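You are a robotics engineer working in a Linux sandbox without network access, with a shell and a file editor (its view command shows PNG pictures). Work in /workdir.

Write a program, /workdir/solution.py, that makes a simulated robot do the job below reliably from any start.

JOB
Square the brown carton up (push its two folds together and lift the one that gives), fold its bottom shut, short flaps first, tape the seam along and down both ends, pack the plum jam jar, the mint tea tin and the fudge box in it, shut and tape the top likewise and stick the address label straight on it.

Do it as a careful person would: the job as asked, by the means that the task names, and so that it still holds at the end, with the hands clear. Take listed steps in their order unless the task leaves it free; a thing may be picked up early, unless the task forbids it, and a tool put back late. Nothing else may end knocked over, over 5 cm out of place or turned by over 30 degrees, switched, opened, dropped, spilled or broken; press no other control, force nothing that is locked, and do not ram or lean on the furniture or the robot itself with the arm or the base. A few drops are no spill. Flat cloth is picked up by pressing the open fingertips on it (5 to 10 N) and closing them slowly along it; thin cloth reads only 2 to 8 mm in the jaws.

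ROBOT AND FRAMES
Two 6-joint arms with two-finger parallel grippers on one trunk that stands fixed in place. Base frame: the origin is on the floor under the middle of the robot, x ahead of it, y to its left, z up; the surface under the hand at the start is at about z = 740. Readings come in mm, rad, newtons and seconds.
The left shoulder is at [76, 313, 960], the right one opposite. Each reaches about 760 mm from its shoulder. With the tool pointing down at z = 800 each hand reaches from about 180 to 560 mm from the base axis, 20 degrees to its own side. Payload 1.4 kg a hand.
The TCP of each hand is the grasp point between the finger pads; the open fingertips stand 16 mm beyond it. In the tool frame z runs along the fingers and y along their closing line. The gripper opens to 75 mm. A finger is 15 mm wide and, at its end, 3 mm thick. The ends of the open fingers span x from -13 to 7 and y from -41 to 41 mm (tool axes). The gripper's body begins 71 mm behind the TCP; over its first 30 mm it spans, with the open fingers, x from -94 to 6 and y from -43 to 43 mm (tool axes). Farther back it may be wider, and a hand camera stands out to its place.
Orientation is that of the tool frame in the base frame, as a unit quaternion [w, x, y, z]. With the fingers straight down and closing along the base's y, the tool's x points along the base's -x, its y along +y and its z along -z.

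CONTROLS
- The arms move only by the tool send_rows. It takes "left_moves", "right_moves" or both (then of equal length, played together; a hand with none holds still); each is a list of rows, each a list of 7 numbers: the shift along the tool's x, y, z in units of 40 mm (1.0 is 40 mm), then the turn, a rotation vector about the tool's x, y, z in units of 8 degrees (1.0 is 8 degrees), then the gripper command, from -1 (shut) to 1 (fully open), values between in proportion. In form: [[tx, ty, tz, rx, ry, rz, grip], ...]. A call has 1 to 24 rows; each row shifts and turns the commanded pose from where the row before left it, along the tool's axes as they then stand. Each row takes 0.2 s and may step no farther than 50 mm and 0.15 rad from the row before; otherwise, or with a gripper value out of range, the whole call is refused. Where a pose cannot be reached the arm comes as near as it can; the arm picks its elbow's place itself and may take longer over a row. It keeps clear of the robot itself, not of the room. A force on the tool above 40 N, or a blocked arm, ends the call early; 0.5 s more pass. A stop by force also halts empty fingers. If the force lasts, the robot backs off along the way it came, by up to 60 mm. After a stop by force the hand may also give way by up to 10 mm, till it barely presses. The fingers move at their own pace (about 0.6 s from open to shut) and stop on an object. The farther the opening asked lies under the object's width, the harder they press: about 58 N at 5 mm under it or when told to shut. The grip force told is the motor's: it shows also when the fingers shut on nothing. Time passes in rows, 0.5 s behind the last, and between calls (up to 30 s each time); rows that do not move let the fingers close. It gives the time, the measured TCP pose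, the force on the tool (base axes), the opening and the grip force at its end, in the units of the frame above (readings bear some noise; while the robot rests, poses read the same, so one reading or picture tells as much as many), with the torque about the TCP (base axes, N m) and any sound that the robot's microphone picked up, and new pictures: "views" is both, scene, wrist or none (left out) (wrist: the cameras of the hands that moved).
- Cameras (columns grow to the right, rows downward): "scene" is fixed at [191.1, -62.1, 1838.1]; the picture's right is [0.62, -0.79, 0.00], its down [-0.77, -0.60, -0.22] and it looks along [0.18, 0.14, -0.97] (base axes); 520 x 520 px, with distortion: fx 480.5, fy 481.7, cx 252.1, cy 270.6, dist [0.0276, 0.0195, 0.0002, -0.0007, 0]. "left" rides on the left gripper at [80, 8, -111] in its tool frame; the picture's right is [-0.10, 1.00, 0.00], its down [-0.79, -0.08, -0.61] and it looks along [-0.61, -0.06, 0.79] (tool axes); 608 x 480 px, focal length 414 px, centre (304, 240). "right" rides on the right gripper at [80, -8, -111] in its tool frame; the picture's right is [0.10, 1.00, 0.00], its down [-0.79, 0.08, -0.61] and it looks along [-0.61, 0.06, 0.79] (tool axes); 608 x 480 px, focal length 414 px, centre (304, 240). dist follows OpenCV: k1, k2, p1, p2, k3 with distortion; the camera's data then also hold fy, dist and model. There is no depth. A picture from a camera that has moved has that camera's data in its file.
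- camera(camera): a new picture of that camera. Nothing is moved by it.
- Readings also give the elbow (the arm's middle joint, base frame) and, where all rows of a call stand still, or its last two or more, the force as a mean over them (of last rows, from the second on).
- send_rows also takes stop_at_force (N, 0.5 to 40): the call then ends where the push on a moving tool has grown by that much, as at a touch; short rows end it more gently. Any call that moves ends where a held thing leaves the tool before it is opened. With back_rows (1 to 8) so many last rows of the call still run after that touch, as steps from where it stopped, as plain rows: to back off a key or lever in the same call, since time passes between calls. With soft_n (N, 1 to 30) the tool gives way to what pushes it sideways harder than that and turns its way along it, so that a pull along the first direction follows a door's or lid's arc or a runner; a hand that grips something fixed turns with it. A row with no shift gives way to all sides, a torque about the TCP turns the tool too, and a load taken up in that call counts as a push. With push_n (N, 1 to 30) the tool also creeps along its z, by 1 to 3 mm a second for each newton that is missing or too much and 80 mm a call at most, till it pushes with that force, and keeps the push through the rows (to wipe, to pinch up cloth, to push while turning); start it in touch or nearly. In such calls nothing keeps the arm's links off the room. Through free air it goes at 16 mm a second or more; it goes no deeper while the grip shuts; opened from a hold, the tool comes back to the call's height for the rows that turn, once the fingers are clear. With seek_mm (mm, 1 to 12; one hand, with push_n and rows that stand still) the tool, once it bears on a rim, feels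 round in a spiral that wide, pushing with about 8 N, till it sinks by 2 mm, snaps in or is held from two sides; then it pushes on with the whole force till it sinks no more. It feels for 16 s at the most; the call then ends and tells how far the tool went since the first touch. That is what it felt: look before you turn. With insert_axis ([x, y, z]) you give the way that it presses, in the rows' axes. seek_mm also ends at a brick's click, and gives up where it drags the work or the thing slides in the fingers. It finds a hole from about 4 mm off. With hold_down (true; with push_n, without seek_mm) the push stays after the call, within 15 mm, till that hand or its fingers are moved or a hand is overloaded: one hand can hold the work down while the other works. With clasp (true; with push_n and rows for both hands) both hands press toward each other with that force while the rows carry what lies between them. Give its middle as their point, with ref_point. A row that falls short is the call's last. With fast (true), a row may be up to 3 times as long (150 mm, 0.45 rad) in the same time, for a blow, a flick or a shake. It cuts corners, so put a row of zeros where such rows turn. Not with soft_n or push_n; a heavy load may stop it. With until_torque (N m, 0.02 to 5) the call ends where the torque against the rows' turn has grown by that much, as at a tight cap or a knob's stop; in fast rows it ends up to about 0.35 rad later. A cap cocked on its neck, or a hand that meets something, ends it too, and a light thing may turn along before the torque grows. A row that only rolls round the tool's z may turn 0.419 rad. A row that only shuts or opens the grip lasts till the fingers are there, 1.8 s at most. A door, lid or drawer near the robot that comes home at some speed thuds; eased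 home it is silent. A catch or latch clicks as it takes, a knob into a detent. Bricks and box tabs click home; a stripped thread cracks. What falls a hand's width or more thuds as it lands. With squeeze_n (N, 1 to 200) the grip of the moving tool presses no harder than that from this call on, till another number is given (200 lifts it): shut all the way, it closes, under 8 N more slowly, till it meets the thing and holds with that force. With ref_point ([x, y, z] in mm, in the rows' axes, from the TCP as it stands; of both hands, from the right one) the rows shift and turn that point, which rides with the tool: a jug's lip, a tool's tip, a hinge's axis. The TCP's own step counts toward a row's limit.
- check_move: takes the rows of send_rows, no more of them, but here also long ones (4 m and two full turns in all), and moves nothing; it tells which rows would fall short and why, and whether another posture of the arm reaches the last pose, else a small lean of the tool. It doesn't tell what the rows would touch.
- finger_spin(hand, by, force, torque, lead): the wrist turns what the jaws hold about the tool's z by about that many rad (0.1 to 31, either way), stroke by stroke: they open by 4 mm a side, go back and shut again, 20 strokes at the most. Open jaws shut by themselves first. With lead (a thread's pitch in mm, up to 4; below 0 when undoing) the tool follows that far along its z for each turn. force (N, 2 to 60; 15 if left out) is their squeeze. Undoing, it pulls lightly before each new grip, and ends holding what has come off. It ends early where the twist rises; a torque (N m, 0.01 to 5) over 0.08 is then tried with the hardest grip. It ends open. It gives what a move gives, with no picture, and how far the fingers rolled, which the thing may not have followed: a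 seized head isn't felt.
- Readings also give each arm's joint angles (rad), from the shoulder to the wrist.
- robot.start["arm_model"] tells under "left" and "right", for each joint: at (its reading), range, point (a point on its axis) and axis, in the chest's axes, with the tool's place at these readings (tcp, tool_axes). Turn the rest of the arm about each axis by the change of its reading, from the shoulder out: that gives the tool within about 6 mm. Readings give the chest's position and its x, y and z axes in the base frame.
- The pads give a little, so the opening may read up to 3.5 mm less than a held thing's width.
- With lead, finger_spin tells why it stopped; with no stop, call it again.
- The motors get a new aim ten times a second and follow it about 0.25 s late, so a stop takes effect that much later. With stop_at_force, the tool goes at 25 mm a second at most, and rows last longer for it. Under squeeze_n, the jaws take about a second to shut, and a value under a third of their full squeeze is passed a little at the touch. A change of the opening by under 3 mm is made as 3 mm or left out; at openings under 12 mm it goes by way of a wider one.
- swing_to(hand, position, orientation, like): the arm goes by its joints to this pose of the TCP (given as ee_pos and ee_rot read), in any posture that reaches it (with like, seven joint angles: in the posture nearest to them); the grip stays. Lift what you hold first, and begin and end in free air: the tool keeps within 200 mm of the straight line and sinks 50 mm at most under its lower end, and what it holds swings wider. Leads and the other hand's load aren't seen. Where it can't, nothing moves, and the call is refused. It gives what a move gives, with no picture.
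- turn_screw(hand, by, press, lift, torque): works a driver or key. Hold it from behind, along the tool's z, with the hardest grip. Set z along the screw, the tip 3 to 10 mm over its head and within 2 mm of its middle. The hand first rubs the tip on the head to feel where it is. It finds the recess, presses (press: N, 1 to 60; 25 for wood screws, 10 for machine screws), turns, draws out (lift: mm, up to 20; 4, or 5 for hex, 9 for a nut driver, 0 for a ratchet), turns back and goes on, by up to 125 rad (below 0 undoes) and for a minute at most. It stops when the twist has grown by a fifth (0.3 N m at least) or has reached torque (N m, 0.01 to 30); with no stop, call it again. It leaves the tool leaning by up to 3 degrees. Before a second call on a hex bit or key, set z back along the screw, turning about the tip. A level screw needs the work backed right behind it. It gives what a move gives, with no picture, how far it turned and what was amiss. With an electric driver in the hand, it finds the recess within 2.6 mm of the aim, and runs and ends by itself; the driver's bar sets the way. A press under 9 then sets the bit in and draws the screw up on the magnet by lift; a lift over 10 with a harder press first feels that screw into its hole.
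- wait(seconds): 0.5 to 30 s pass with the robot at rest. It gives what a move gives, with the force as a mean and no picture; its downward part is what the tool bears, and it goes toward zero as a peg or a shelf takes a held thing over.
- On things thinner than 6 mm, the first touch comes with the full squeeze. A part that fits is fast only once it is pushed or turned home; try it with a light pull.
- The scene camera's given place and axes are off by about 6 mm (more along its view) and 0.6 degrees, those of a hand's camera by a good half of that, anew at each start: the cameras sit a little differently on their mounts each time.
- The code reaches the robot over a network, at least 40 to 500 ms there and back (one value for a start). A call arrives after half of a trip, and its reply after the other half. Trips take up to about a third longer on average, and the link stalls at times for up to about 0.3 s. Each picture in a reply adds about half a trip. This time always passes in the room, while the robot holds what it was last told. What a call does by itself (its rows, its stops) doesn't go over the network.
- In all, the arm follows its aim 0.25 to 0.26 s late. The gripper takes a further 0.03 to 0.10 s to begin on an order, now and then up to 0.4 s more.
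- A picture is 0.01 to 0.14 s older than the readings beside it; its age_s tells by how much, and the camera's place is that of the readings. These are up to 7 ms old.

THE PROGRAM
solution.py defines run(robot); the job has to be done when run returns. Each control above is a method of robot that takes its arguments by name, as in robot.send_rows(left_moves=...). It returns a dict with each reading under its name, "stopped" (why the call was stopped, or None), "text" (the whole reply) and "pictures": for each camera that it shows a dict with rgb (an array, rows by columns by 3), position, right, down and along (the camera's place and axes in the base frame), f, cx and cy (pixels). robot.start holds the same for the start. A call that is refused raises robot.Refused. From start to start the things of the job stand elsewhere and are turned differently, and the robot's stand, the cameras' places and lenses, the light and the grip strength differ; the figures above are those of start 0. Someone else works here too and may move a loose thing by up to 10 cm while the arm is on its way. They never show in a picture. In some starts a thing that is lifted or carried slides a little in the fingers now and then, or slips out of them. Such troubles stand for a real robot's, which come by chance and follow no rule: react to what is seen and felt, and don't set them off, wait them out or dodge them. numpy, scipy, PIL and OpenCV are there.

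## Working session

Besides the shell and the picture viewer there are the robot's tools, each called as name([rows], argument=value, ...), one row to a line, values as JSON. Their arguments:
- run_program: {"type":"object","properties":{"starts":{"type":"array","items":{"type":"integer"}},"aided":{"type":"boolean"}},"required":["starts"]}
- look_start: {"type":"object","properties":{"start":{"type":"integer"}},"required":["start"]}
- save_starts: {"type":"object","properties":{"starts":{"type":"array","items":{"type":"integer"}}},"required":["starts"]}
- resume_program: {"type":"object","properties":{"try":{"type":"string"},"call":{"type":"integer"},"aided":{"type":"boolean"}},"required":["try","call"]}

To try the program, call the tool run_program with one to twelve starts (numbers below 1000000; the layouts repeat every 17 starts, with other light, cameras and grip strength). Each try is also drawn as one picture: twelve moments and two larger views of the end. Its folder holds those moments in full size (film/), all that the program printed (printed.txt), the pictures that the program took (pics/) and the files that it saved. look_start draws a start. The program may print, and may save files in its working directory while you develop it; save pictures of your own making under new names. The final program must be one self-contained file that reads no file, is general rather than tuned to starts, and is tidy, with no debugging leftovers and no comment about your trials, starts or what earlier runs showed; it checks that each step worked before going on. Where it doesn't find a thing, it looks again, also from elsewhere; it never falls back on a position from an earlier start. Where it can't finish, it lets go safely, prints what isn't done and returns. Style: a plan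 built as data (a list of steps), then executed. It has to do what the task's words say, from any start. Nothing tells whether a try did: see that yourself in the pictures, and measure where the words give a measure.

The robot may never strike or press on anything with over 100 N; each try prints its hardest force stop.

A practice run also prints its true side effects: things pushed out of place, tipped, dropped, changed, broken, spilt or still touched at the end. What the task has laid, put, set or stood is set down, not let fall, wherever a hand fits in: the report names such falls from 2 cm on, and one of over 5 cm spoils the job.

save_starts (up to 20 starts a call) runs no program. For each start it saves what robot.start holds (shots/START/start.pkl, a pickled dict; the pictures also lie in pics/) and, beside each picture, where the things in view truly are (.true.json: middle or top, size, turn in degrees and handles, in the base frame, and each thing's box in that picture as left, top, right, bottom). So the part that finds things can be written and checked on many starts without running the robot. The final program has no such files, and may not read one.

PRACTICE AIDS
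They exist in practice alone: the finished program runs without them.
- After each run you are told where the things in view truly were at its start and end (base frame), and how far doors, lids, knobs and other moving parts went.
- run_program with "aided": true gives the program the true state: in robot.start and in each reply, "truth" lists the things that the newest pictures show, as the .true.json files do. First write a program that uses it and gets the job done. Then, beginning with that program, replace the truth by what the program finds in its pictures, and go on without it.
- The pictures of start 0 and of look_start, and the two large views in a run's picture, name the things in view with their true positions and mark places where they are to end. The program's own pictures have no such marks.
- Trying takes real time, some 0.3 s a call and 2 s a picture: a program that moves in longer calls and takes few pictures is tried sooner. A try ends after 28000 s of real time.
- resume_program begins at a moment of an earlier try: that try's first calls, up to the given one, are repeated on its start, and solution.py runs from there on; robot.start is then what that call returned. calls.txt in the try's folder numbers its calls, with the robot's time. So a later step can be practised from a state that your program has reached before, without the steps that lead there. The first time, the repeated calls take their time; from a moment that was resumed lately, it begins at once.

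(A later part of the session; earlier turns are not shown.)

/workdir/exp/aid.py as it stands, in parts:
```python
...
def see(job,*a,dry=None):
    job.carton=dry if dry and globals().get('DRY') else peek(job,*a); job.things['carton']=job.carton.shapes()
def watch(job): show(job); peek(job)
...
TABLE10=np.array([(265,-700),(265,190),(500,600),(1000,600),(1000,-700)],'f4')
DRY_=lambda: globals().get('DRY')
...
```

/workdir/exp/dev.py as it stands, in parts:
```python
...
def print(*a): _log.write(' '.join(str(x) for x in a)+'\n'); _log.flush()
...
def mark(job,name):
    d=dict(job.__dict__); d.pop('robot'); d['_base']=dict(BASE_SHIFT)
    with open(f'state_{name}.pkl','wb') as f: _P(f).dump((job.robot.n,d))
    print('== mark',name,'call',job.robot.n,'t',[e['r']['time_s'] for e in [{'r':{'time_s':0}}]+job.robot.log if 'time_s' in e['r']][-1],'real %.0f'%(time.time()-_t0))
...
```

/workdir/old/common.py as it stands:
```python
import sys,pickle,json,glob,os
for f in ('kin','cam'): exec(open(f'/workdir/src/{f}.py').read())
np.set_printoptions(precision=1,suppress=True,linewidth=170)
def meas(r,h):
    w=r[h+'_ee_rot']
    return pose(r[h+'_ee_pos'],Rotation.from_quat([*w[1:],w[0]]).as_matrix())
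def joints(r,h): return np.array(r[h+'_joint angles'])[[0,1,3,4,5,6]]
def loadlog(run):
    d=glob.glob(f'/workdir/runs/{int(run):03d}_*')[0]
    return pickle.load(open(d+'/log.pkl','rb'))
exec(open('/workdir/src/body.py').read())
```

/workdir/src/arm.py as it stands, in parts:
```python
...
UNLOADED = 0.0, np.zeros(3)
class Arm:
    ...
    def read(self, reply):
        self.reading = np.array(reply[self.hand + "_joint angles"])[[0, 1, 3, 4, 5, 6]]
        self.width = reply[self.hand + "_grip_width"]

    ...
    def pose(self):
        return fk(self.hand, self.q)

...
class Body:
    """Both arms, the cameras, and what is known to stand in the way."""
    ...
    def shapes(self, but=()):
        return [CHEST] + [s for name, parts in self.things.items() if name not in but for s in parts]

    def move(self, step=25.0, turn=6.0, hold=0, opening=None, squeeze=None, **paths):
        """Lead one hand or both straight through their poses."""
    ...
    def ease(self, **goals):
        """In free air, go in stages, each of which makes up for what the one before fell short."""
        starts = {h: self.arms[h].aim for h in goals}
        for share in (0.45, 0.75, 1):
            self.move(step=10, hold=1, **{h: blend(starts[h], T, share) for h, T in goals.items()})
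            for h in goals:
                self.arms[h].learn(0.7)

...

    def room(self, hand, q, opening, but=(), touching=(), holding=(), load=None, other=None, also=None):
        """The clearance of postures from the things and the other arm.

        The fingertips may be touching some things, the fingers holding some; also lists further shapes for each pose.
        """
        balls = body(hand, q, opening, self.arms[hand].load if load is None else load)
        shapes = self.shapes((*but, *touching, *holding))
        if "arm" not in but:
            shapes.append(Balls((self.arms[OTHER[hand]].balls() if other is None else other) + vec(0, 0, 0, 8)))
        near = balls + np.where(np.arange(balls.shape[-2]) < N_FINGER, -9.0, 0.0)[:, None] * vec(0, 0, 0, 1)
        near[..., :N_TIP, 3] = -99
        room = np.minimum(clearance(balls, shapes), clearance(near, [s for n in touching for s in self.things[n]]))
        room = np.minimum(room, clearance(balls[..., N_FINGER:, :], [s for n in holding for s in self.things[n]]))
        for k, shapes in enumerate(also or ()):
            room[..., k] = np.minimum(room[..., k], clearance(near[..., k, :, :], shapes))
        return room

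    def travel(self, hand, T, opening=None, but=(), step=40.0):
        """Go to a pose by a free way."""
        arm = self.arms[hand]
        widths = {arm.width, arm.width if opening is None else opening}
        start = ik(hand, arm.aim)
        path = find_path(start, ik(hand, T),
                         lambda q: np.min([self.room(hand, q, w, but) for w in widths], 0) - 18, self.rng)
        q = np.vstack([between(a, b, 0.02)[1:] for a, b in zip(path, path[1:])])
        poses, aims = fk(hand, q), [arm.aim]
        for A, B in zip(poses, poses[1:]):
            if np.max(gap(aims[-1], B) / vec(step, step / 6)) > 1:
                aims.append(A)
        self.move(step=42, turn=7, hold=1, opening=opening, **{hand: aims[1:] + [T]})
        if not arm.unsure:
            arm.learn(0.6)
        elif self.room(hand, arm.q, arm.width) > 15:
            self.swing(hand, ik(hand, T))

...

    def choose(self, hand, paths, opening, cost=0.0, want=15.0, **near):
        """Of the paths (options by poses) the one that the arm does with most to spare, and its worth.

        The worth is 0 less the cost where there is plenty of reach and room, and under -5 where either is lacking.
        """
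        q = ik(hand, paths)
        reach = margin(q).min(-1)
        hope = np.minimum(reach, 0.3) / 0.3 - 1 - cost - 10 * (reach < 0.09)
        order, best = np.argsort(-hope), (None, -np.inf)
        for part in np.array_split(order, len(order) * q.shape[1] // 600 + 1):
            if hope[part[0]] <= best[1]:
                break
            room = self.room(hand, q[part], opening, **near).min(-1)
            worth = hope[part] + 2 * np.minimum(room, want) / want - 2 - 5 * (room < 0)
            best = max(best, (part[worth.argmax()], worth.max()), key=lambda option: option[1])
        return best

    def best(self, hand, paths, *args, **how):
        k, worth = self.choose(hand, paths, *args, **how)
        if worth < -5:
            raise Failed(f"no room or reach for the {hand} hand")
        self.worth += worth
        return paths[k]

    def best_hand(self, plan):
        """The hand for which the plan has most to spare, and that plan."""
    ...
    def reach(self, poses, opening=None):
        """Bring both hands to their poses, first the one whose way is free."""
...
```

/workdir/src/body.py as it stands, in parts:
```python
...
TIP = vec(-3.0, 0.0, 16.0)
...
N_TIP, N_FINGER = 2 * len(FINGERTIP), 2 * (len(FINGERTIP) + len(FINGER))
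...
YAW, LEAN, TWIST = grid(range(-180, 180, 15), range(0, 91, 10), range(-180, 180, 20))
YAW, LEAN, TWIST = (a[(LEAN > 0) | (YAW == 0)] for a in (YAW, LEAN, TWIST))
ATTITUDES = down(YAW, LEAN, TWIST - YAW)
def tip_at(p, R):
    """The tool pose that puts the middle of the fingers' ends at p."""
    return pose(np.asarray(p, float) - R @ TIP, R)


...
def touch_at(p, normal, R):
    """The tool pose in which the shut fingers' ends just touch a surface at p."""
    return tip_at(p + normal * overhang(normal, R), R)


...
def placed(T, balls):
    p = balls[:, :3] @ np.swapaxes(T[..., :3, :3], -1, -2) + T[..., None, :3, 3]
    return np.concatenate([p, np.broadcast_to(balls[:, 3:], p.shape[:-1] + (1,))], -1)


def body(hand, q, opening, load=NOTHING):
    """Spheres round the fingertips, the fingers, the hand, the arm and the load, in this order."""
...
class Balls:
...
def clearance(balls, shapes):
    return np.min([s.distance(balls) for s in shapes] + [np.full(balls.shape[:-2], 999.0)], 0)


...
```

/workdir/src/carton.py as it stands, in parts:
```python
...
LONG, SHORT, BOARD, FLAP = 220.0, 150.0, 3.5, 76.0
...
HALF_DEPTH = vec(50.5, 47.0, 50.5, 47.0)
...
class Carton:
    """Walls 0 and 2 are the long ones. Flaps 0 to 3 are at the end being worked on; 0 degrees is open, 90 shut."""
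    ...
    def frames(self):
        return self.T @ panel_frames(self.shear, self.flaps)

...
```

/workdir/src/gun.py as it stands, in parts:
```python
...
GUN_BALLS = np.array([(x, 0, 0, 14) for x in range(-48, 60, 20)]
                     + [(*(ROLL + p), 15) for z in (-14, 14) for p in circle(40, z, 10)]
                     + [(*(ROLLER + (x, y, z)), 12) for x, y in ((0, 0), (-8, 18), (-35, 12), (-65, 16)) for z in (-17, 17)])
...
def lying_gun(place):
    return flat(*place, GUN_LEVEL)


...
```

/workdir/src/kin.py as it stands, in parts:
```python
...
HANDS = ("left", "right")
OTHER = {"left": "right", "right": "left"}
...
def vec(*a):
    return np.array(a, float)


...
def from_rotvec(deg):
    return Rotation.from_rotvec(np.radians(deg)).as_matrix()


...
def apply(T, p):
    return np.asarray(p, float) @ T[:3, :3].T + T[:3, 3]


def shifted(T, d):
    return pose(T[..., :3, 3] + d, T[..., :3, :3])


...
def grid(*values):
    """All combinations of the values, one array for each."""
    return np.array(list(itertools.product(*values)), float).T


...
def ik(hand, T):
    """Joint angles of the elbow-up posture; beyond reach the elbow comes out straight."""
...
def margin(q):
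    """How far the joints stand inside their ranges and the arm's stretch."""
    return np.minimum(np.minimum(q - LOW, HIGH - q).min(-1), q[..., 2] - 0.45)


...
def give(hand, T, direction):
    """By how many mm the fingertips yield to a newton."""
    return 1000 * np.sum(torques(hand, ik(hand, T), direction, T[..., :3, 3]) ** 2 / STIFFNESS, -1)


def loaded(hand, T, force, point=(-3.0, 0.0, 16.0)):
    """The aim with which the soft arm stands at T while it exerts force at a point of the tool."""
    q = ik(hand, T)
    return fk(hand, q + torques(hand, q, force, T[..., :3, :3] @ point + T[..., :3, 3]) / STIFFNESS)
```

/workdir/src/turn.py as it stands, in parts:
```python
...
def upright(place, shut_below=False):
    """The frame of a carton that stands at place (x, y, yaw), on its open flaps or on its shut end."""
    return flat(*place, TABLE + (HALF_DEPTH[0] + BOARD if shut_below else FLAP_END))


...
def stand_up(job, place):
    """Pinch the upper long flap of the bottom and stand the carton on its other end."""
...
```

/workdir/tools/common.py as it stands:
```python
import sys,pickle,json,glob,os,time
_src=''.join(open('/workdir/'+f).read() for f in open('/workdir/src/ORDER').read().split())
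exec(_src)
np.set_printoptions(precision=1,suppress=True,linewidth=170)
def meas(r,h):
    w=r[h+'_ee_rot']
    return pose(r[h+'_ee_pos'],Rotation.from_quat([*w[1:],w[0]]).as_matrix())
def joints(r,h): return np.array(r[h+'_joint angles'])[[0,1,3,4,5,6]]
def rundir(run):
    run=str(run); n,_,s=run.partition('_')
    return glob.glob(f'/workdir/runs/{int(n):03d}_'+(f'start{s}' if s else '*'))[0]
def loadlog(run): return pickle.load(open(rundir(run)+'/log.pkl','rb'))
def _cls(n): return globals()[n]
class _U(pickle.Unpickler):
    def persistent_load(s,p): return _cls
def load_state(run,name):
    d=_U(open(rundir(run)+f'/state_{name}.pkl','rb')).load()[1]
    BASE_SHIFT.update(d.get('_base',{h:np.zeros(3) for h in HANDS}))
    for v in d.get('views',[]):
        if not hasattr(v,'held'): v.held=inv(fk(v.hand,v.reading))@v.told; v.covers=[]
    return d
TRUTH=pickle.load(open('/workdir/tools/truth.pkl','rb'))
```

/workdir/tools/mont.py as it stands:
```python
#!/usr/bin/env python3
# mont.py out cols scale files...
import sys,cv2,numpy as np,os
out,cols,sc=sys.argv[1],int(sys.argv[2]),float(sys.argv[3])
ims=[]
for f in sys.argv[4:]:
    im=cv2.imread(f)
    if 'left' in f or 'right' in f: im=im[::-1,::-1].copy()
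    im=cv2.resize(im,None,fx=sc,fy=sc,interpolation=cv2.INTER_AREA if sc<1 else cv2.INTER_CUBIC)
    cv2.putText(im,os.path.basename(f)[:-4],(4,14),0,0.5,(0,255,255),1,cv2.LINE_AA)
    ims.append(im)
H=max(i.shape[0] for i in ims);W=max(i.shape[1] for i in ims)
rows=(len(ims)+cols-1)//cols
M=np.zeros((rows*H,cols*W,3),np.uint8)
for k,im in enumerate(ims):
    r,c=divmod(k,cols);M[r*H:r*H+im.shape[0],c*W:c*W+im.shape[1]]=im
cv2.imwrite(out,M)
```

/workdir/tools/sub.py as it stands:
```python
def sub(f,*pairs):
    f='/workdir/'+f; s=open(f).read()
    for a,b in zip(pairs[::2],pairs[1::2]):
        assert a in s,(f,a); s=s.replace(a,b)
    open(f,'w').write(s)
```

```bash
cd /workdir && sed -i 's/^PARKED = .*/PARKED = vec(-0.42, -0.41, 2.02, 1.15, 0.81, -1.05)/' src/arm.py && cat > src/flaps.py <<'E'

# ---------------------------------------------------------------- folding the flaps

CREASE_TORQUE = vec(360, 250, 360, 250)  # N mm
SPRING_BACK = 21.0
PUSH_RADIUS = 56.0
FOLD_TO = vec(90, 128, 90, 128)


def folded(carton, k, angle):
    flaps = carton.flaps.copy()
    flaps[k] = angle
    return Carton(carton.T, carton.shear, flaps)


def plan_push(job, hand, carton, k):
    """A hand's way with flap k: poses before, on and after the arc, and where along the flap it pushes."""
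    angles = np.linspace(carton.flaps[k], FOLD_TO[k], 7)
    stages = [folded(carton, k, a) for a in (angles[0], angles[0], *angles)]
    faces = np.array([c.frames()[4 + k] for c in stages])
    hinge, normals = faces[0, :3, 0], -faces[:, :3, 1]
    tilt, along, n = grid((0, 15, 30, 45), (-25, 0, 25), np.flatnonzero(LEAN <= 60))
    shares = np.r_[0, 0, np.linspace(0, 1, 7)]
    R = np.stack([from_rotvec(-np.outer(tilt * s, hinge)) @ ATTITUDES[n.astype(int)] for s in shares], 1)
    fit = np.sum(R[..., 2] * normals, -1).max(1) < -0.12
    R, tilt, along, lean = R[fit], tilt[fit], along[fit], LEAN[n.astype(int)][fit]
    spots = np.array([apply(F, (0, -BOARD, PUSH_RADIUS)) for F in faces]) + along[:, None, None] * hinge
    spots[:, :2] += 10 * normals[0]
    paths = touch_at(spots, normals, R)
    paths[:, 0] = paths[:, 0] @ pose(-45 * Z)
    path = job.best(hand, paths, 0, tilt / 90 + abs(along) / 60 + lean / 200, want=12,
                    also=[c.shapes() for c in stages], but=("arm", "carton"))
    return path, (apply(path[2], TIP) - faces[2, :3, 3]) @ hinge, angles, -normals[2:]


def plan_backstop(job, hand, carton, k, along, others):
    wall = carton.frames()[(k + 2) % 4]
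    outward = -wall[:3, 1]
    R = ATTITUDES[ATTITUDES[:, :, 2] @ outward < -0.25]
    touch = touch_at(apply(wall, (-along, -BOARD, HALF_DEPTH[k] - 12)), outward, R)
    paths = np.stack([shifted(touch, 15 * outward) @ pose(-40 * Z), touch], 1)
    return job.best(hand, paths, 0, give(hand, touch, outward) / 5, want=12, other=others,
                    also=[carton.shapes()] * 2, but=("carton",))


def plan_fold(job, carton, k):
    def plan(hand):
        path, along, angles, pushes = plan_push(job, hand, carton, k)
        others = body(hand, ik(hand, path[::2]), 0).reshape(-1, 4)
        return path, plan_backstop(job, OTHER[hand], carton, k, along, others), angles, pushes

    return job.best_hand(plan)


def fold_flap(job, k):
    """Push a flap shut, and a short one beyond, while the other hand backs the opposite wall."""
    hand, (path, stop, angles, pushes) = plan_fold(job, job.carton, k)
    other, inward = OTHER[hand], job.carton.frames()[k, :3, 1]
    job.reach({hand: path[0], other: stop[0]}, 0)
    job.ease(**{hand: path[1], other: stop[1]})
    forces = pushes * (CREASE_TORQUE[k] / PUSH_RADIUS * np.clip((angles - angles[0]) / SPRING_BACK, 0, 1))[:, None]
    job.move(step=7, hold=5, **{hand: [loaded(hand, T, f) for T, f in zip(path[2:], forces)],
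                                other: [loaded(other, stop[1], -max(f @ inward, 0) * inward) for f in forces]})
    job.watch()
    back = path[2:][angles > angles[-1] - 50][::-1]
    job.move(step=14, **{hand: [*back, shifted(back[-1], 50 * Z)], other: [stop[1], *[stop[0]] * len(back)]})
E
echo src/flaps.py >> src/ORDER
cat >> exp/aid.py <<'E'
def after(job,dry): see(job,('scene','left','right'),dry=dry)
E
cat > exp/t1.py <<'E'
RESUME=('29','square')
def main(job):
    job.table=TABLE10; job.gun=job.gun_home=vec(380,-511,1); job.things['gun']=[Balls(placed(lying_gun(job.gun),GUN_BALLS))]
    if DRY_(): Body.grip=lambda *a:3
    p=(460,10,-30)
    stand_up(job,p); after(job,Carton(upright(p))); mark(job,'up')
    for k in (1,3,0,2):
        job.worth=0; t=time.time(); h,(P,S,_,_)=plan_fold(job,job.carton,k); print('#',k,h,'%.2f %.1fs'%(job.worth,time.time()-t),P[2,:3,2],P[-1,:3,2],P[2,:3,0],S[1,:3,2])
        fold_flap(job,k); after(job,folded(job.carton,k,(55,88)[k%2])); mark(job,f'flap{k}')
E
time tools/b exp/t1.py 10
```

```text
resume 029_start10 call 124
                                            ~~~~~~~~~^^^^^^^^^^^^^^^^^^
  File "solution.py", line 1352, in plan_fold
    return job.best_hand(plan)
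           ~~~~~~~~~~~~~^^^^^^
  File "solution.py", line 670, in best_hand
    raise Failed("no room or reach for either hand")
sol.Failed: no room or reach for either hand


real	0m6.016s
user	0m5.949s
sys	0m0.182s
```

```bash
cd /workdir && cat >> tools/common.py <<'E'
def offline(run,name):
    job=Body.__new__(Body); job.__dict__.update(load_state(run,name)); job.worth=0
    for a in job.arms.values(): a.__dict__.setdefault('weight',UNLOADED)
    job.table=np.array([(265,-700),(265,190),(500,600),(1000,600),(1000,-700)],'f4')
    return job
E
cat > /tmp/t.py <<'E'
exec(open('/workdir/tools/common.py').read())
job=offline(29,'square')
for p in ((460,10,-30),(440,30,-45),(430,30,-90)):
  c=Carton(upright(p)); job.things['carton']=c.shapes(); print(p)
  for k in (1,3,0,2):
    for h in HANDS:
        job.worth=0;t=time.time()
        try:
            P,al,_,_=plan_push(job,h,c,k); o='%.2f %s %s x%s'%(job.worth,P[2,:3,2],P[-1,:3,2],P[2,:3,0])
            S=plan_backstop(job,OTHER[h],c,k,al,body(h,ik(h,P[::2]),0).reshape(-1,4)); o+=' stop %.2f %s'%(job.worth,S[1,:3,2])
        except Failed as e: o=(o if job.worth else '')+str(e)
        print(' ',k,h,'%.1fs'%(time.time()-t),o)
    c=folded(c,k,(55,88)[k%2])
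E
python3 /tmp/t.py
```

```text
(460, 10, -30)
  1 left 3.1s no room or reach for the left hand
  1 right 0.6s no room or reach for the right hand
  3 left 0.6s -0.15 [ 0.5 -0.1 -0.9] [ 0.5 -0.1 -0.9] x[-0.8  0.3 -0.5] stop -0.91 [ 0.   0.9 -0.3]
  3 right 1.2s -0.27 [ 0.6  0.  -0.8] [ 0.6  0.  -0.8] x[-0.7 -0.3 -0.6]no room or reach for the left hand
  0 left 1.0s -0.20 [ 0.6  0.  -0.8] [ 0.6  0.  -0.8] x[0.4 0.9 0.3]no room or reach for the right hand
  0 right 0.4s -0.10 [ 0.2  0.2 -0.9] [ 0.2  0.2 -0.9] x[-0.5  0.9  0.1] stop -0.79 [ 0.  -0.9 -0.3]
  2 left 0.4s -0.15 [ 0.2 -0.4 -0.9] [ 0.2 -0.4 -0.9] x[-0.5 -0.8  0.2] stop -0.39 [ 0.5  0.9 -0.2]
  2 right 4.2s no room or reach for the right hand
(440, 30, -45)
  1 left 0.9s no room or reach for the left hand
  1 right 1.2s -0.96 [ 0.2  0.6 -0.8] [ 0.2  0.6 -0.8] x[ 0.2 -0.8 -0.6] stop -1.19 [ 0.  -0.9 -0.3]
  3 left 0.4s -0.15 [ 0.4 -0.2 -0.9] [ 0.4 -0.2 -0.9] x[-0.8  0.3 -0.5] stop -0.91 [ 0.   0.9 -0.3]
  3 right 1.9s -0.83 [ 0.8  0.  -0.6] [ 0.6  0.1 -0.8] x[-0.6  0.  -0.8]no room or reach for the left hand
  0 left 1.0s -0.15 [ 0.5  0.  -0.9] [ 0.5  0.  -0.9] x[0.4 0.9 0.2]no room or reach for the right hand
  0 right 0.4s -0.15 [ 0.4  0.2 -0.9] [ 0.4  0.2 -0.9] x[-0.9  0.1 -0.4] stop -0.84 [ 0.  -0.9 -0.3]
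  2 left 0.4s -0.20 [ 0.2 -0.6 -0.8] [ 0.2 -0.6 -0.8] x[-0.8 -0.5  0.3] stop -0.58 [ 0.   0.9 -0.3]
  2 right 7.9s no room or reach for the right hand
(430, 30, -90)
  1 left 0.3s no room or reach for the left hand
  1 right 0.6s -0.15 [ 0.1  0.5 -0.9] [ 0.1  0.5 -0.9] x[-0.1 -0.9 -0.5] stop -0.53 [ 0.2 -0.9 -0.3]
  3 left 0.4s -0.15 [ 0.2 -0.4 -0.9] [ 0.2 -0.4 -0.9] x[-0.4  0.8 -0.5] stop -0.48 [ 0.   0.9 -0.3]
  3 right 5.6s no room or reach for the right hand
  0 left 1.1s -0.10 [ 0.3 -0.2 -0.9] [ 0.3 -0.2 -0.9] x[0.7 0.7 0.1]no room or reach for the right hand
  0 right 0.9s -0.10 [ 0.3  0.2 -0.9] [ 0.3  0.2 -0.9] x[ 0.7 -0.7  0.1]no room or reach for the left hand
  2 left 2.9s no room or reach for the left hand
  2 right 3.8s no room or reach for the right hand
```

```bash
cd /workdir && cat > /tmp/s.py <<'E'
exec(open('/workdir/tools/sub.py').read())
s=open('src/arm.py').read()
a=s.index('    def room(self'); b=s.index('    def travel(self')
s=s[:a]+'''    def room(self, hand, q, opening, but=(), touching=(), holding=(), load=None, other=None, near=()):
        """The clearance of postures from the things and the other arm.

        The fingers may be holding some things, and their tips touching some things and the shapes in near.
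        """
        balls = body(hand, q, opening, self.arms[hand].load if load is None else load)
        shapes = self.shapes((*but, *touching, *holding))
        if "arm" not in but:
            shapes.append(Balls((self.arms[OTHER[hand]].balls() if other is None else other) + vec(0, 0, 0, 8)))
        lean = balls[..., N_TIP:, :].copy()
        lean[..., :N_FINGER - N_TIP, 3] -= 9
        return np.min([clearance(balls, shapes),
                       clearance(lean, [*near, *(s for n in touching for s in self.things[n])]),
                       clearance(balls[..., N_FINGER:, :], [s for n in holding for s in self.things[n]])], 0)

'''+s[b:]
a=s.index('    def choose(self'); b=s.index('    def best(self')
s=s[:a]+'''    def choose(self, hand, paths, opening, cost=0.0, want=15.0, also=None, **how):
        """Of the paths (options by poses) the one that the arm does with most to spare, and its worth.

        The worth is 0 less the cost where there is plenty of reach and room, and under -5 where either is lacking.
        For each pose, also may list shapes that only the fingertips are to touch.
        """
        q = ik(hand, paths)
        reach = margin(q).min(-1)
        hope = np.minimum(reach, 0.3) / 0.3 - 1 - cost - 10 * (reach < 0.09)
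        order, best = np.argsort(-hope), (None, -5.01)
        for part in np.array_split(order, len(order) // 250 + 1):
            worth = hope[part]
            for k in np.argsort(np.arange(q.shape[1])[::-1] % 3, kind="stable")[::1]:
                part, worth = part[worth > best[1]], worth[worth > best[1]]
                if len(part):
                    room = self.room(hand, q[part, k], opening, near=also[k] if also else (), **how)
                    worth = np.minimum(worth, hope[part] + 2 * np.minimum(room, want) / want - 2 - 5 * (room < 0))
            if len(part):
                best = max(best, (part[worth.argmax()], worth.max()), key=lambda option: option[1])
        return best

'''.replace('[::1]','')+s[b:]
open('src/arm.py','w').write(s)
sub('src/flaps.py','''    fit = np.sum(R[..., 2] * normals, -1).max(1) < -0.12
    R, tilt, along, lean = R[fit], tilt[fit], along[fit], LEAN[n.astype(int)][fit]
    spots = np.array([apply(F, (0, -BOARD, PUSH_RADIUS)) for F in faces]) + along[:, None, None] * hinge
    spots[:, :2] += 10 * normals[0]
    paths = touch_at(spots, normals, R)
    paths[:, 0] = paths[:, 0] @ pose(-45 * Z)
    path = job.best(hand, paths, 0, tilt / 90 + abs(along) / 60 + lean / 200, want=12,
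                    also=[c.shapes() for c in stages], but=("arm", "carton"))
''','''    edges = (FINGER_EDGES - TIP) @ (np.swapaxes(R, -1, -2) @ faces[:, :3, :3])
    stand_off = np.where(edges[..., 2] < FLAP - PUSH_RADIUS, edges[..., 1], 0).max(-1)
    fit = np.all(stand_off < np.interp(shares * angles[-1], (20, 80), (26, 11)), 1)
    spots = np.array([apply(F, (0, -BOARD, PUSH_RADIUS)) for F in faces]) + along[:, None, None] * hinge
    paths = tip_at(spots + (stand_off + 10 * (np.arange(9) < 2))[..., None] * normals, R)[fit]
    paths[:, 0] = paths[:, 0] @ pose(-45 * Z)
    cost = tilt / 90 + abs(along) / 60 + LEAN[n.astype(int)] / 200 + stand_off.mean(1) / 30
    path = job.best(hand, paths, 0, cost[fit], want=12, also=[c.shapes(but=(4 + k,)) for c in stages], but=("arm", "carton"))
''','''tilt, along, n = grid((0, 15, 30, 45), (-25, 0, 25), np.flatnonzero(LEAN <= 60))''','''tilt, along, n = grid((0, 25), (-25, 0, 25), np.flatnonzero(LEAN <= 50))''',
'''FOLD_TO =''','''FINGER_EDGES = np.vstack([np.linspace((a, 3 * s, 16), (b, 17 * s, -30), 8) for a, b in ((7, 7), (-13, -68)) for s in (1, -1)])
FOLD_TO =''')
E
python3 /tmp/s.py; python3 /tmp/t.py
```

```text
(460, 10, -30)
  1 left 0.2s no room or reach for the left hand
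  1 right 0.4s -1.86 [ 0.6  0.2 -0.8] [ 0.6  0.2 -0.8] x[-0.8  0.4 -0.5] stop -2.21 [ 0.  -0.9 -0.3]
  3 left 0.3s -0.39 [ 0.3 -0.2 -0.9] [ 0.3 -0.2 -0.9] x[-0.9  0.3 -0.3] stop -1.15 [ 0.   0.9 -0.3]
  3 right 0.3s -0.41 [ 0.6  0.  -0.8] [ 0.6  0.  -0.8] x[-0.7 -0.3 -0.6]no room or reach for the left hand
  0 left 0.3s -0.36 [ 0.4 -0.2 -0.9] [ 0.4 -0.2 -0.9] x[-0.8  0.3 -0.5]no room or reach for the right hand
  0 right 0.5s -0.19 [ 0.2  0.3 -0.9] [ 0.2  0.3 -0.9] x[-0.8  0.6  0.1] stop -0.89 [ 0.  -0.9 -0.3]
  2 left 0.5s -0.32 [ 0.4 -0.4 -0.9] [ 0.4 -0.4 -0.9] x[-0.7  0.5 -0.5] stop -0.56 [ 0.5  0.9 -0.2]
  2 right 0.2s -2.88 [ 0.6  0.  -0.8] [ 0.6  0.  -0.8] x[-0.4  0.9 -0.3] stop -3.98 [ 1.  -0.3 -0.2]
(440, 30, -45)
  1 left 0.1s no room or reach for the left hand
  1 right 0.4s -0.88 [ 0.5  0.1 -0.9] [ 0.5  0.1 -0.9] x[-0.7  0.7 -0.3] stop -1.12 [ 0.  -0.9 -0.3]
  3 left 0.3s -0.33 [ 0.6 -0.2 -0.8] [ 0.6 -0.2 -0.8] x[-0.6 -0.7 -0.4] stop -1.09 [ 0.   0.9 -0.3]
  3 right 0.3s -0.90 [ 0.8  0.  -0.6] [ 0.8  0.  -0.6] x[-0.6 -0.3 -0.7]no room or reach for the left hand
  0 left 0.4s -0.29 [ 0.5 -0.1 -0.9] [ 0.5 -0.1 -0.9] x[-0.6  0.6 -0.5]no room or reach for the right hand
  0 right 0.4s -0.18 [ 0.2  0.2 -0.9] [ 0.2  0.2 -0.9] x[ 0.8 -0.6  0. ] stop -0.86 [ 0.  -0.9 -0.3]
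  2 left 0.5s -0.36 [ 0.4 -0.4 -0.9] [ 0.4 -0.4 -0.9] x[-0.4  0.8 -0.5] stop -0.74 [ 0.   0.9 -0.3]
  2 right 0.1s no room or reach for the right hand
(430, 30, -90)
  1 left 0.2s -1.86 [ 0.5 -0.5 -0.8] [ 0.5 -0.5 -0.8] x[-0.   0.8 -0.5]no room or reach for the right hand
  1 right 0.4s -0.40 [ 0.2  0.2 -0.9] [ 0.2  0.2 -0.9] x[-0.5 -0.8 -0.3] stop -0.78 [ 0.2 -0.9 -0.3]
  3 left 0.4s -0.40 [ 0.2 -0.2 -0.9] [ 0.2 -0.2 -0.9] x[-0.5  0.8 -0.3] stop -0.73 [ 0.   0.9 -0.3]
  3 right 0.2s -2.96 [ 0.4  0.4 -0.9] [ 0.4  0.4 -0.9] x[-0.9  0.4 -0.2]no room or reach for the left hand
  0 left 0.4s -0.20 [ 0.3 -0.1 -0.9] [ 0.3 -0.1 -0.9] x[ 0.2  1.  -0. ]no room or reach for the right hand
  0 right 0.4s -0.22 [ 0.3  0.2 -0.9] [ 0.3  0.2 -0.9] x[ 0.2 -1.  -0.1]no room or reach for the left hand
  2 left 0.4s -0.52 [ 0.2 -0.6 -0.8] [ 0.2 -0.6 -0.8] x[ 0.2  0.8 -0.6] stop -0.85 [ 0.9  0.  -0.3]
  2 right 0.4s -0.52 [ 0.2  0.6 -0.8] [ 0.2  0.6 -0.8] x[ 0.2 -0.8 -0.6] stop -0.78 [ 0.9  0.2 -0.3]
```

```bash
cd /workdir && sed -i 's/p=(460,10,-30)/p=(445,25,-35)/' exp/t1.py && tools/b exp/t1.py 10
```

```text
resume 029_start10 call 124
# 1 right -1.31 0.6s [ 0.5  0.1 -0.9] [ 0.5  0.1 -0.9] [-0.7  0.7 -0.3] [ 0.  -0.9 -0.3]
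# 3 left -1.14 0.5s [ 0.6  0.  -0.8] [ 0.6  0.  -0.8] [-0.6 -0.6 -0.5] [ 0.   0.9 -0.3]
# 0 right -0.85 0.9s [ 0.2  0.3 -0.9] [ 0.2  0.3 -0.9] [-0.8  0.6  0.1] [ 0.  -0.9 -0.3]
# 2 left -0.58 0.8s [ 0.2 -0.4 -0.9] [ 0.2 -0.4 -0.9] [-0.7  0.5 -0.5] [-0.2  0.9 -0.3]
```

resume_program(try="029_start10", call=124, aided=true)

```text
start 10: the program ran to its end; ended at 392 s after 66 calls; force stops 0; side effects: none; picture: runs/036_start10/film.png
truly, at the start (base frame, mm): brown carton middle [449.0, 54.0, 742.0], turned -93.0 degrees; plum jam jar middle [568.0, 406.0, 778.0], turned -66.0 degrees; brown carton inside top [404.0, 57.0, 818.0], turned -93.0 degrees; mint tea tin middle [611.0, 310.0, 779.0], turned -66.0 degrees; fudge box middle [513.0, 320.0, 764.0], turned -64.0 degrees; address label middle [485.0, -311.0, 815.0], turned -96.0 degrees; brown carton back bottom flap middle [352.0, -91.0, 751.0], turned to 0.0 degrees (shut 90.0, open 0.0); brown carton back wall middle [441.0, -95.0, 751.0], turned to 178.0 degrees (shut 90.0, open 0.0); brown carton front bottom flap middle [360.0, 59.0, 742.0], turned to 0.0 degrees (shut 90.0, open 0.0); brown carton left bottom flap middle [366.0, 94.0, 748.0], turned to 0.0 degrees (shut 90.0, open 0.0); brown carton left wall middle [451.0, 89.0, 748.0], turned to 2.0 degrees (shut 90.0, open 0.0); brown carton back top flap middle [530.0, -100.0, 751.0], turned to 0.0 degrees (shut 90.0, open 0.0); brown carton front top flap middle [538.0, 50.0, 742.0], turned to 0.0 degrees (shut 90.0, open 0.0); brown carton left top flap middle [536.0, 85.0, 748.0], turned to 0.0 degrees (shut 90.0, open 0.0); label feeder middle [511.0, -314.0, 777.0], turned -96.0 degrees
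truly, at the end (base frame, mm): brown carton middle [243.0, 82.0, 842.0], turned 0.0 degrees; plum jam jar middle [568.0, 406.0, 778.0], turned -66.0 degrees; mint tea tin middle [611.0, 310.0, 779.0], turned -66.0 degrees; fudge box middle [513.0, 320.0, 764.0], turned -64.0 degrees; address label middle [485.0, -311.0, 815.0], turned -96.0 degrees; brown carton right top flap middle [372.0, -2.0, 940.0], turned to -0.6 degrees (shut 90.0, open 0.0); brown carton back top flap middle [397.0, -6.0, 840.0], turned to 0.3 degrees (shut 90.0, open 0.0); brown carton right wall middle [372.0, 83.0, 939.0], turned to 61.7 degrees (shut 90.0, open 0.0); brown carton right bottom flap middle [372.0, 168.0, 940.0], turned to -0.7 degrees (shut 90.0, open 0.0); brown carton back wall middle [397.0, 83.0, 840.0], turned to 118.3 degrees (shut 90.0, open 0.0); brown carton front top flap middle [244.0, -7.0, 841.0], turned to 0.9 degrees (shut 90.0, open 0.0); brown carton back bottom flap middle [398.0, 171.0, 838.0], turned to -3.9 degrees (shut 90.0, open 0.0); brown carton left top flap middle [268.0, -3.0, 742.0], turned to 0.9 degrees (shut 90.0, open 0.0); label feeder middle [511.0, -314.0, 777.0], turned -96.0 degrees; brown carton front bottom flap middle [243.0, 171.0, 841.0], turned to 0.2 degrees (shut 90.0, open 0.0); brown carton left bottom flap middle [268.0, 167.0, 744.0], turned to 3.7 degrees (shut 90.0, open 0.0)
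truly, parts that move: brown carton back bottom flap turns from 90 (shut) to 0 (open) degrees: 0 at the start, -15.8 to 0.8 on the way, -3.9 at the end; brown carton back wall turns from 90 (shut) to 0 (open) degrees: 178 at the start, 45 to 178 on the way, 118.3 at the end; brown carton front bottom flap turns from 90 (shut) to 0 (open) degrees: 0 at the start, -12.5 to 5 on the way, 0.2 at the end; brown carton left bottom flap turns from 90 (shut) to 0 (open) degrees: 0 at the start, -2 to 20.7 on the way, 3.7 at the end; brown carton left wall turns from 90 (shut) to 0 (open) degrees: 2 at the start, 2 to 135 on the way, 61.7 at the end; brown carton back top flap turns from 90 (shut) to 0 (open) degrees: 0 at the start, -1.9 to 1.2 on the way, 0.3 at the end; brown carton front top flap turns from 90 (shut) to 0 (open) degrees: 0 at the start, -1.3 to 1.2 on the way, 0.9 at the end; brown carton left top flap turns from 90 (shut) to 0 (open) degrees: 0 at the start, 0 to 1.7 on the way, 0.9 at the end
```

```bash
cd /workdir && cat $(tools/last)/out.txt $(tools/last)/trace.txt | cut -c1-200
```

```text
   139 T [436.5  33.2 866.4] z [ -0.  -0. 100.] x [ 82. -57.  -0.] sh 82.6 fl [ 0  0 -2  1  0  0  0  1]
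== mark up call 139 t 281.7 real 218
# 1 right -1.10 0.6s [ 0.4  0.2 -0.9] [ 0.4  0.2 -0.9] [-0.7  0.7 -0.2] [ 0.  -0.9 -0.3]
   147 l tip [352.2 121.2 900.3] e [-4.2  0.7 -1.1] [ 0.1  0.9 -0. ] F [ 1.7 -1.6 -0.2] w 0.0
   147 r tip [507.8  10.1 887.2] e [-0.9 10.5 21.5] [ 3.2 -0.3  0.8] F [ 3.5  1.  -6. ] w 0.0
   148 T [405.   59.5 866.8] z [  0.  -0. 100.] x [100.  -9.  -0.] sh 42.099999999999994 fl [ 0  3 -3  1  0  0  1  1]
   152 T [379.   74.8 866.4] z [ -0.  -0. 100.] x [100.  -4.  -0.] sh 64.5 fl [ 0  1 -3  1  0  0  1  1]
== mark flap1 call 152 t 311.2 real 257
# 3 left -1.40 0.8s [ 0.2 -0.2 -0.9] [ 0.2 -0.2 -0.9] [-1.  -0.  -0.2] [ 0.   0.9 -0.3]
   160 l tip [313.6  42.4 921.9] e [ 23.3 -29.3  48.2] [-8.7 -8.  -2.5] F [  1.5  -3.2 -17.7] w 0.0
   160 r tip [515.   59.9 901.4] e [14.6 -4.9  0.2] [-0.8 -1.8 -2.7] F [-2.8  0.4  0. ] w 0.0
   161 T [405.   38.5 866.4] z [ -0.   0. 100.] x [95. 31.  0.] sh 48.400000000000006 fl [-12   1  -3  19   1   0  -1   1]
   165 T [409.5  34.9 866.4] z [ -0.   0. 100.] x [97. 25.  0.] sh 60.099999999999994 fl [-2  1 -4  8  1  0  0  0]
== mark flap3 call 165 t 338.6 real 293
# 0 right -0.49 0.8s [ 0.2  0.3 -0.9] [ 0.2  0.3 -0.9] [-0.9 -0.3 -0.3] [ 0.5 -0.9 -0.2]
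   173 l tip [443.8 129.2 903.9] e [14.9 14.8 -1. ] [ 0.7 -0.6  4.8] F [-1.  -5.8 -1.1] w 0.0
   173 r tip [362.1  -4.7 907.9] e [-3.8 -7.3  7. ] [-0.8  1.4 -0.8] F [ 1.2  2.  -4.4] w 0.0
   174 T [447.3  75.1 866.3] z [  0.  -0. 100.] x [99. 14. -0.] sh 38.3 fl [ 5  1 -4 -2 -1  0  0  0]
   178 T [454.1  49.7 875.8] z [ 0. 15. 99.] x [100.  -0.  -0.] sh 66.5 fl [ 0  1 -4  3 -1  0  0  0]
== mark flap0 call 178 t 367.9 real 335
# 2 left -0.62 0.7s [ 0.2 -0.4 -0.9] [ 0.2 -0.4 -0.9] [-0.9 -0.4 -0.1] [ 0.3  1.  -0.2]
   185 l tip [474.8  76.1 901.6] e [ 4.4 -2.9  1.1] [-0.8 -1.   0.3] F [-0.8  0.8  0. ] w 0.0
   185 r tip [423.9 -18.2 924.2] e [-0.2 -0.  -0.8] [ 0.1  0.2 -0.4] F [-0.6 -0.6 -0.8] w 0.0
   186 T [320.   82.4 840.6] z [ -0. 100.  -0.] x [47.  0. 88.] sh 61.7 fl [ 0  0 -3  3  0  0  0  0]
   190 T [320.   82.4 840.6] z [ -0. 100.  -0.] x [47.  0. 88.] sh 61.7 fl [ 0  0 -3  3  0  0  0  0]
== mark flap2 call 190 t 391.5 real 363
125 travel:619 t254 r [ 318.3 -310.2 1030.9] F[-0.4 -0.1 0.3] w0
126 travel:619 t265 l [300.6 100.4 911.1] F[ 3.3 -0.9 -1. ] w40
127 stand_up:1297 t267 l [323.9 89.4 902.3] F[-2.4 1. 1.5] w40
128 stand_up:1297 t268 l [338. 81.4 894.3] F[ 1. -0.4 -0.3] w40
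129 stand_up:1297 t269 l [351.1 73.3 889.3] F[-0.1 -0. -0. ] w40
130 stand_up:1298 t270 l [359.1 66. 912.9] F[-0.6 0.1 -3.7] w3
131 stand_up:1301 t276 l [ 471.3 81.4 1006. ] F[-0.9 -0.2 1.6] w2
132 stand_up:1301 t277 l [492.9 89.5 958.4] F[-0.9 0.1 -0.4] w2
133 release:569 t278 l [492.9 89.5 958.4] F[-0.9 0.1 -0.4] w2
134 release:570 t280 l [491.5 89.9 953.4] F[-0.8 0.2 0.8] w30
135 release:571 t281 l [ 473.6 100.7 1002.7] F[-0.8 0.2 2.8] w30
136 swing:587 t282 l [ 476. 98.2 1005. ] F[-1.5 0.8 2.4] w30
140 travel:619 t287 r [ 538.2 -36.4 1010.3] F[ 0.2 0.2 -1.2] w0
141 travel:619 t292 l [404.2 219. 979.8] F[-0.8 1.5 1.5] w0
142 travel:619 t296 l [346.9 165.9 918.6] F[-1.6 1.4 1.6] w0
143 fold_flap:1363 t297 l [351.7 144.7 914.6] F[0.3 0.1 0. ] w0 r [546. -31.3 986.6] F[-0.2 -0.2 0.5] w0
144 fold_flap:1363 t298 l [355.2 130.8 911.8] F[ 0.8 -0.6 -0.2] w0 r [549.8 -28.2 972.8] F[0.3 0. 0.8] w0
145 fold_flap:1363 t300 l [358.2 118.2 909. ] F[ 0.1 0.4 -0.1] w0 r [559.8 -23.7 972.5] F[-0. 0.1 -0.5] w0
146 fold_flap:1365 t305 l [353.9 118.7 908.7] F[ 1.3 -0.9 -0.2] w0 r [491.3 15.5 893.6] F[-0.2 0.6 -1.8] w0
147 fold_flap:1365 t308 l [353.7 119.4 908. ] F[ 1.7 -1.6 -0.1] w0 r [501.7 15.4 886.6] F[ 3.3 1.1 -5.9] w0
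149 fold_flap:1369 t311 l [347.5 164.9 925.5] F[-1.9 2.2 0.4] w0 r [498.4 31.3 975.7] F[-0.3 -0.2 -0.1] w0
153 travel:619 t319 l [163.3 147.3 974.6] F[0.3 0.6 0.6] w0
154 travel:619 t320 l [ 224.3 102.5 1013.1] F[ 0.3 -0.2 -1. ] w0
155 travel:619 t323 r [508.3 21.6 922.7] F[-1.2 -0.9 -0.7] w0
156 fold_flap:1363 t325 l [230.2 98.3 992.2] F[ 0.1 -0.2 -0.2] w0 r [500.3 42.2 914. ] F[ 0.3 -0. -0. ] w0
157 fold_flap:1363 t326 l [234.2 94.1 977.6] F[-0.3 0.5 1.6] w0 r [496.6 53.4 911.4] F[0.8 1.2 0.3] w0
158 fold_flap:1363 t327 l [236.5 91.6 971. ] F[ 0.1 -0.2 -0.8] w0 r [493.5 65.7 905.1] F[-0.3 -0.3 -0.1] w0
159 fold_flap:1365 t332 l [302.7 45.2 926.5] F[ 1.6 -0.7 -9.6] w0 r [508.7 61.1 907.2] F[-2.9 0.5 0.1] w0
160 fold_flap:1365 t335 l [305.7 42.8 920.6] F[ 0.9 -3.3 -17.5] w0 r [508.8 61.1 906.4] F[-2.8 0.4 0. ] w0
162 fold_flap:1369 t339 l [307.1 51.5 974.8] F[ 0.7 -0. -1.8] w0 r [510.7 20.2 914.1] F[-1.8 -0.9 -0.2] w0
166 travel:619 t345 r [ 380.2 -73.4 1011.3] F[-0.1 -0.2 0.6] w0
167 travel:619 t351 l [ 481.1 293.6 1106.4] F[ 1.2 -0.8 -0.2] w0
168 travel:619 t354 l [395.2 159.5 913.8] F[ 0.1 -0.8 -0.5] w0
169 fold_flap:1363 t355 l [407.1 135.7 910.1] F[-0.1 0.7 -0.4] w0 r [383.2 -67.4 995.2] F[-0.2 0. -0.1] w0
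170 fold_flap:1363 t356 l [414.4 122.7 908. ] F[ 0.2 -0.3 0.4] w0 r [383.8 -63.2 982.6] F[0.1 0.2 0.2] w0
171 fold_flap:1363 t358 l [421.2 109.9 905.6] F[-0.2 0.3 0.3] w0 r [387.4 -61. 970.7] F[-0.2 0.2 0.2] w0
172 fold_flap:1365 t363 l [436.9 125.3 905.4] F[-1.2 -5.8 -1.1] w0 r [354.5 -7.3 907.5] F[ 1. 1.9 -4.4] w0
173 fold_flap:1365 t364 l [436.9 125.3 905.4] F[-1.2 -5.8 -1.1] w0 r [354.5 -7.3 907.5] F[ 1. 1.9 -4.4] w0
175 fold_flap:1369 t368 l [396.3 159.9 912.5] F[ 0.4 -1. -0.4] w0 r [ 372.2 -8.3 1008.3] F[ 0.1 -0.2 0.1] w0
179 travel:619 t372 l [ 464.6 174.8 1002.1] F[0.3 0. 0.2] w0
180 travel:619 t377 r [406.7 -69.4 934.8] F[0.4 0.2 0. ] w0
181 fold_flap:1363 t378 l [470. 166.5 988.7] F[-0. -0.3 -1. ] w0 r [410.3 -47.4 930.5] F[0.7 1.5 0.7] w0
182 fold_flap:1363 t380 l [474.1 160.8 976.2] F[ 0.1 -0.3 -0.1] w0 r [414.2 -30.1 929.4] F[-0.2 -0.1 -0.5] w0
183 fold_flap:1363 t381 l [477.4 154.9 967. ] F[-0.1 0. 0.1] w0 r [414.5 -16.8 926.7] F[0.3 0.1 0.1] w0
184 fold_flap:1365 t386 l [467.1 73.6 902.1] F[-0.8 0.9 0. ] w0 r [416. -16.9 925.1] F[-0.6 -0.7 -0.8] w0
185 fold_flap:1365 t388 l [467.1 73.6 902.1] F[-0.8 0.9 0. ] w0 r [416. -16.9 925.1] F[-0.6 -0.7 -0.8] w0
187 fold_flap:1369 t392 l [ 476.9 98.9 1017.7] F[ 0.1 -0.4 -0.8] w0 r [405.2 -69.5 933.7] F[-0.3 -0.5 -0.4] w0
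```

```bash
cd /workdir && cat runs/029*/out.txt | cut -c1-150; d=$(tools/last); ls $d/pics | grep png | head -12| tr '\n' ' '; tools/mont.py /tmp/m.png 3 0.9 $(ls $d/pics/*.png | sed -n '2,5p;7,8p')
```

```text
   89 T [428.9 -20.7 765.2] z [-99.  12.   0.] x [-12. -99.   0.] sh 16.2 fl [0 0 0 1 0 0 0 0]
== mark loose call 89 t 142.6 real 40
   101 l tip [443.9 168.1 741.7] e [ 5.3 -3.8 27.2] [-3.8  0.5  1.5] F [ 0.1 -2.8 -9.4] w 0.0
   101 r tip [420.5 -23.9 875.3] e [ -1.9 -15.5  -1.6] [-2.7  1.  -0.8] F [ 0.5  3.2 -2.1] w 0.0
   102 T [439.6  73.5 818. ] z [-99.  15.  -0.] x [-15. -99.  -1.] sh 104.7 fl [0 0 0 1 0 0 0 1]
   107 T [431.4   9.5 802.4] z [-99.  14.  -0.] x [-14. -99.  -0.] sh 51.19999999999999 fl [0 0 0 1 0 0 0 1]
== mark pushed call 107 t 186.3 real 89
   116 l tip [324.5  85.1 746. ] e [ 42.3 -20.9  37.4] [ -4.2 -12.1   1.9] F [  4.   -3.6 -18.3] w 0.0
   116 r tip [426.5  39.3 842.5] e [ 6.  -9.9 23.2] [ 0.3 -0.8 -0.1] F [ 1.   4.4 -9.6] w 0.0
   117 T [445.4 108.6 796.6] z [-99.  14.   0.] x [-14. -99.   0.] sh 135.0 fl [0 0 0 1 0 0 0 1]
   122 T [439.1  59.5 818.9] z [-99.  14.  -0.] x [-14. -99.   0.] sh 92.5 fl [0 0 0 1 0 0 0 1]
   124 T [439.1  59.5 818.9] z [-99.  14.  -0.] x [-14. -99.   0.] sh 92.5 fl [0 0 0 1 0 0 0 1]
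== mark square call 124 t 251.1 real 167
158_scene.png 173_scene.png 174_left.png 175_right.png 185_scene.png 187_scene.png 188_left.png 189_right.png 199_scene.png 201_scene.png 202_left.png 203_right.png 
```

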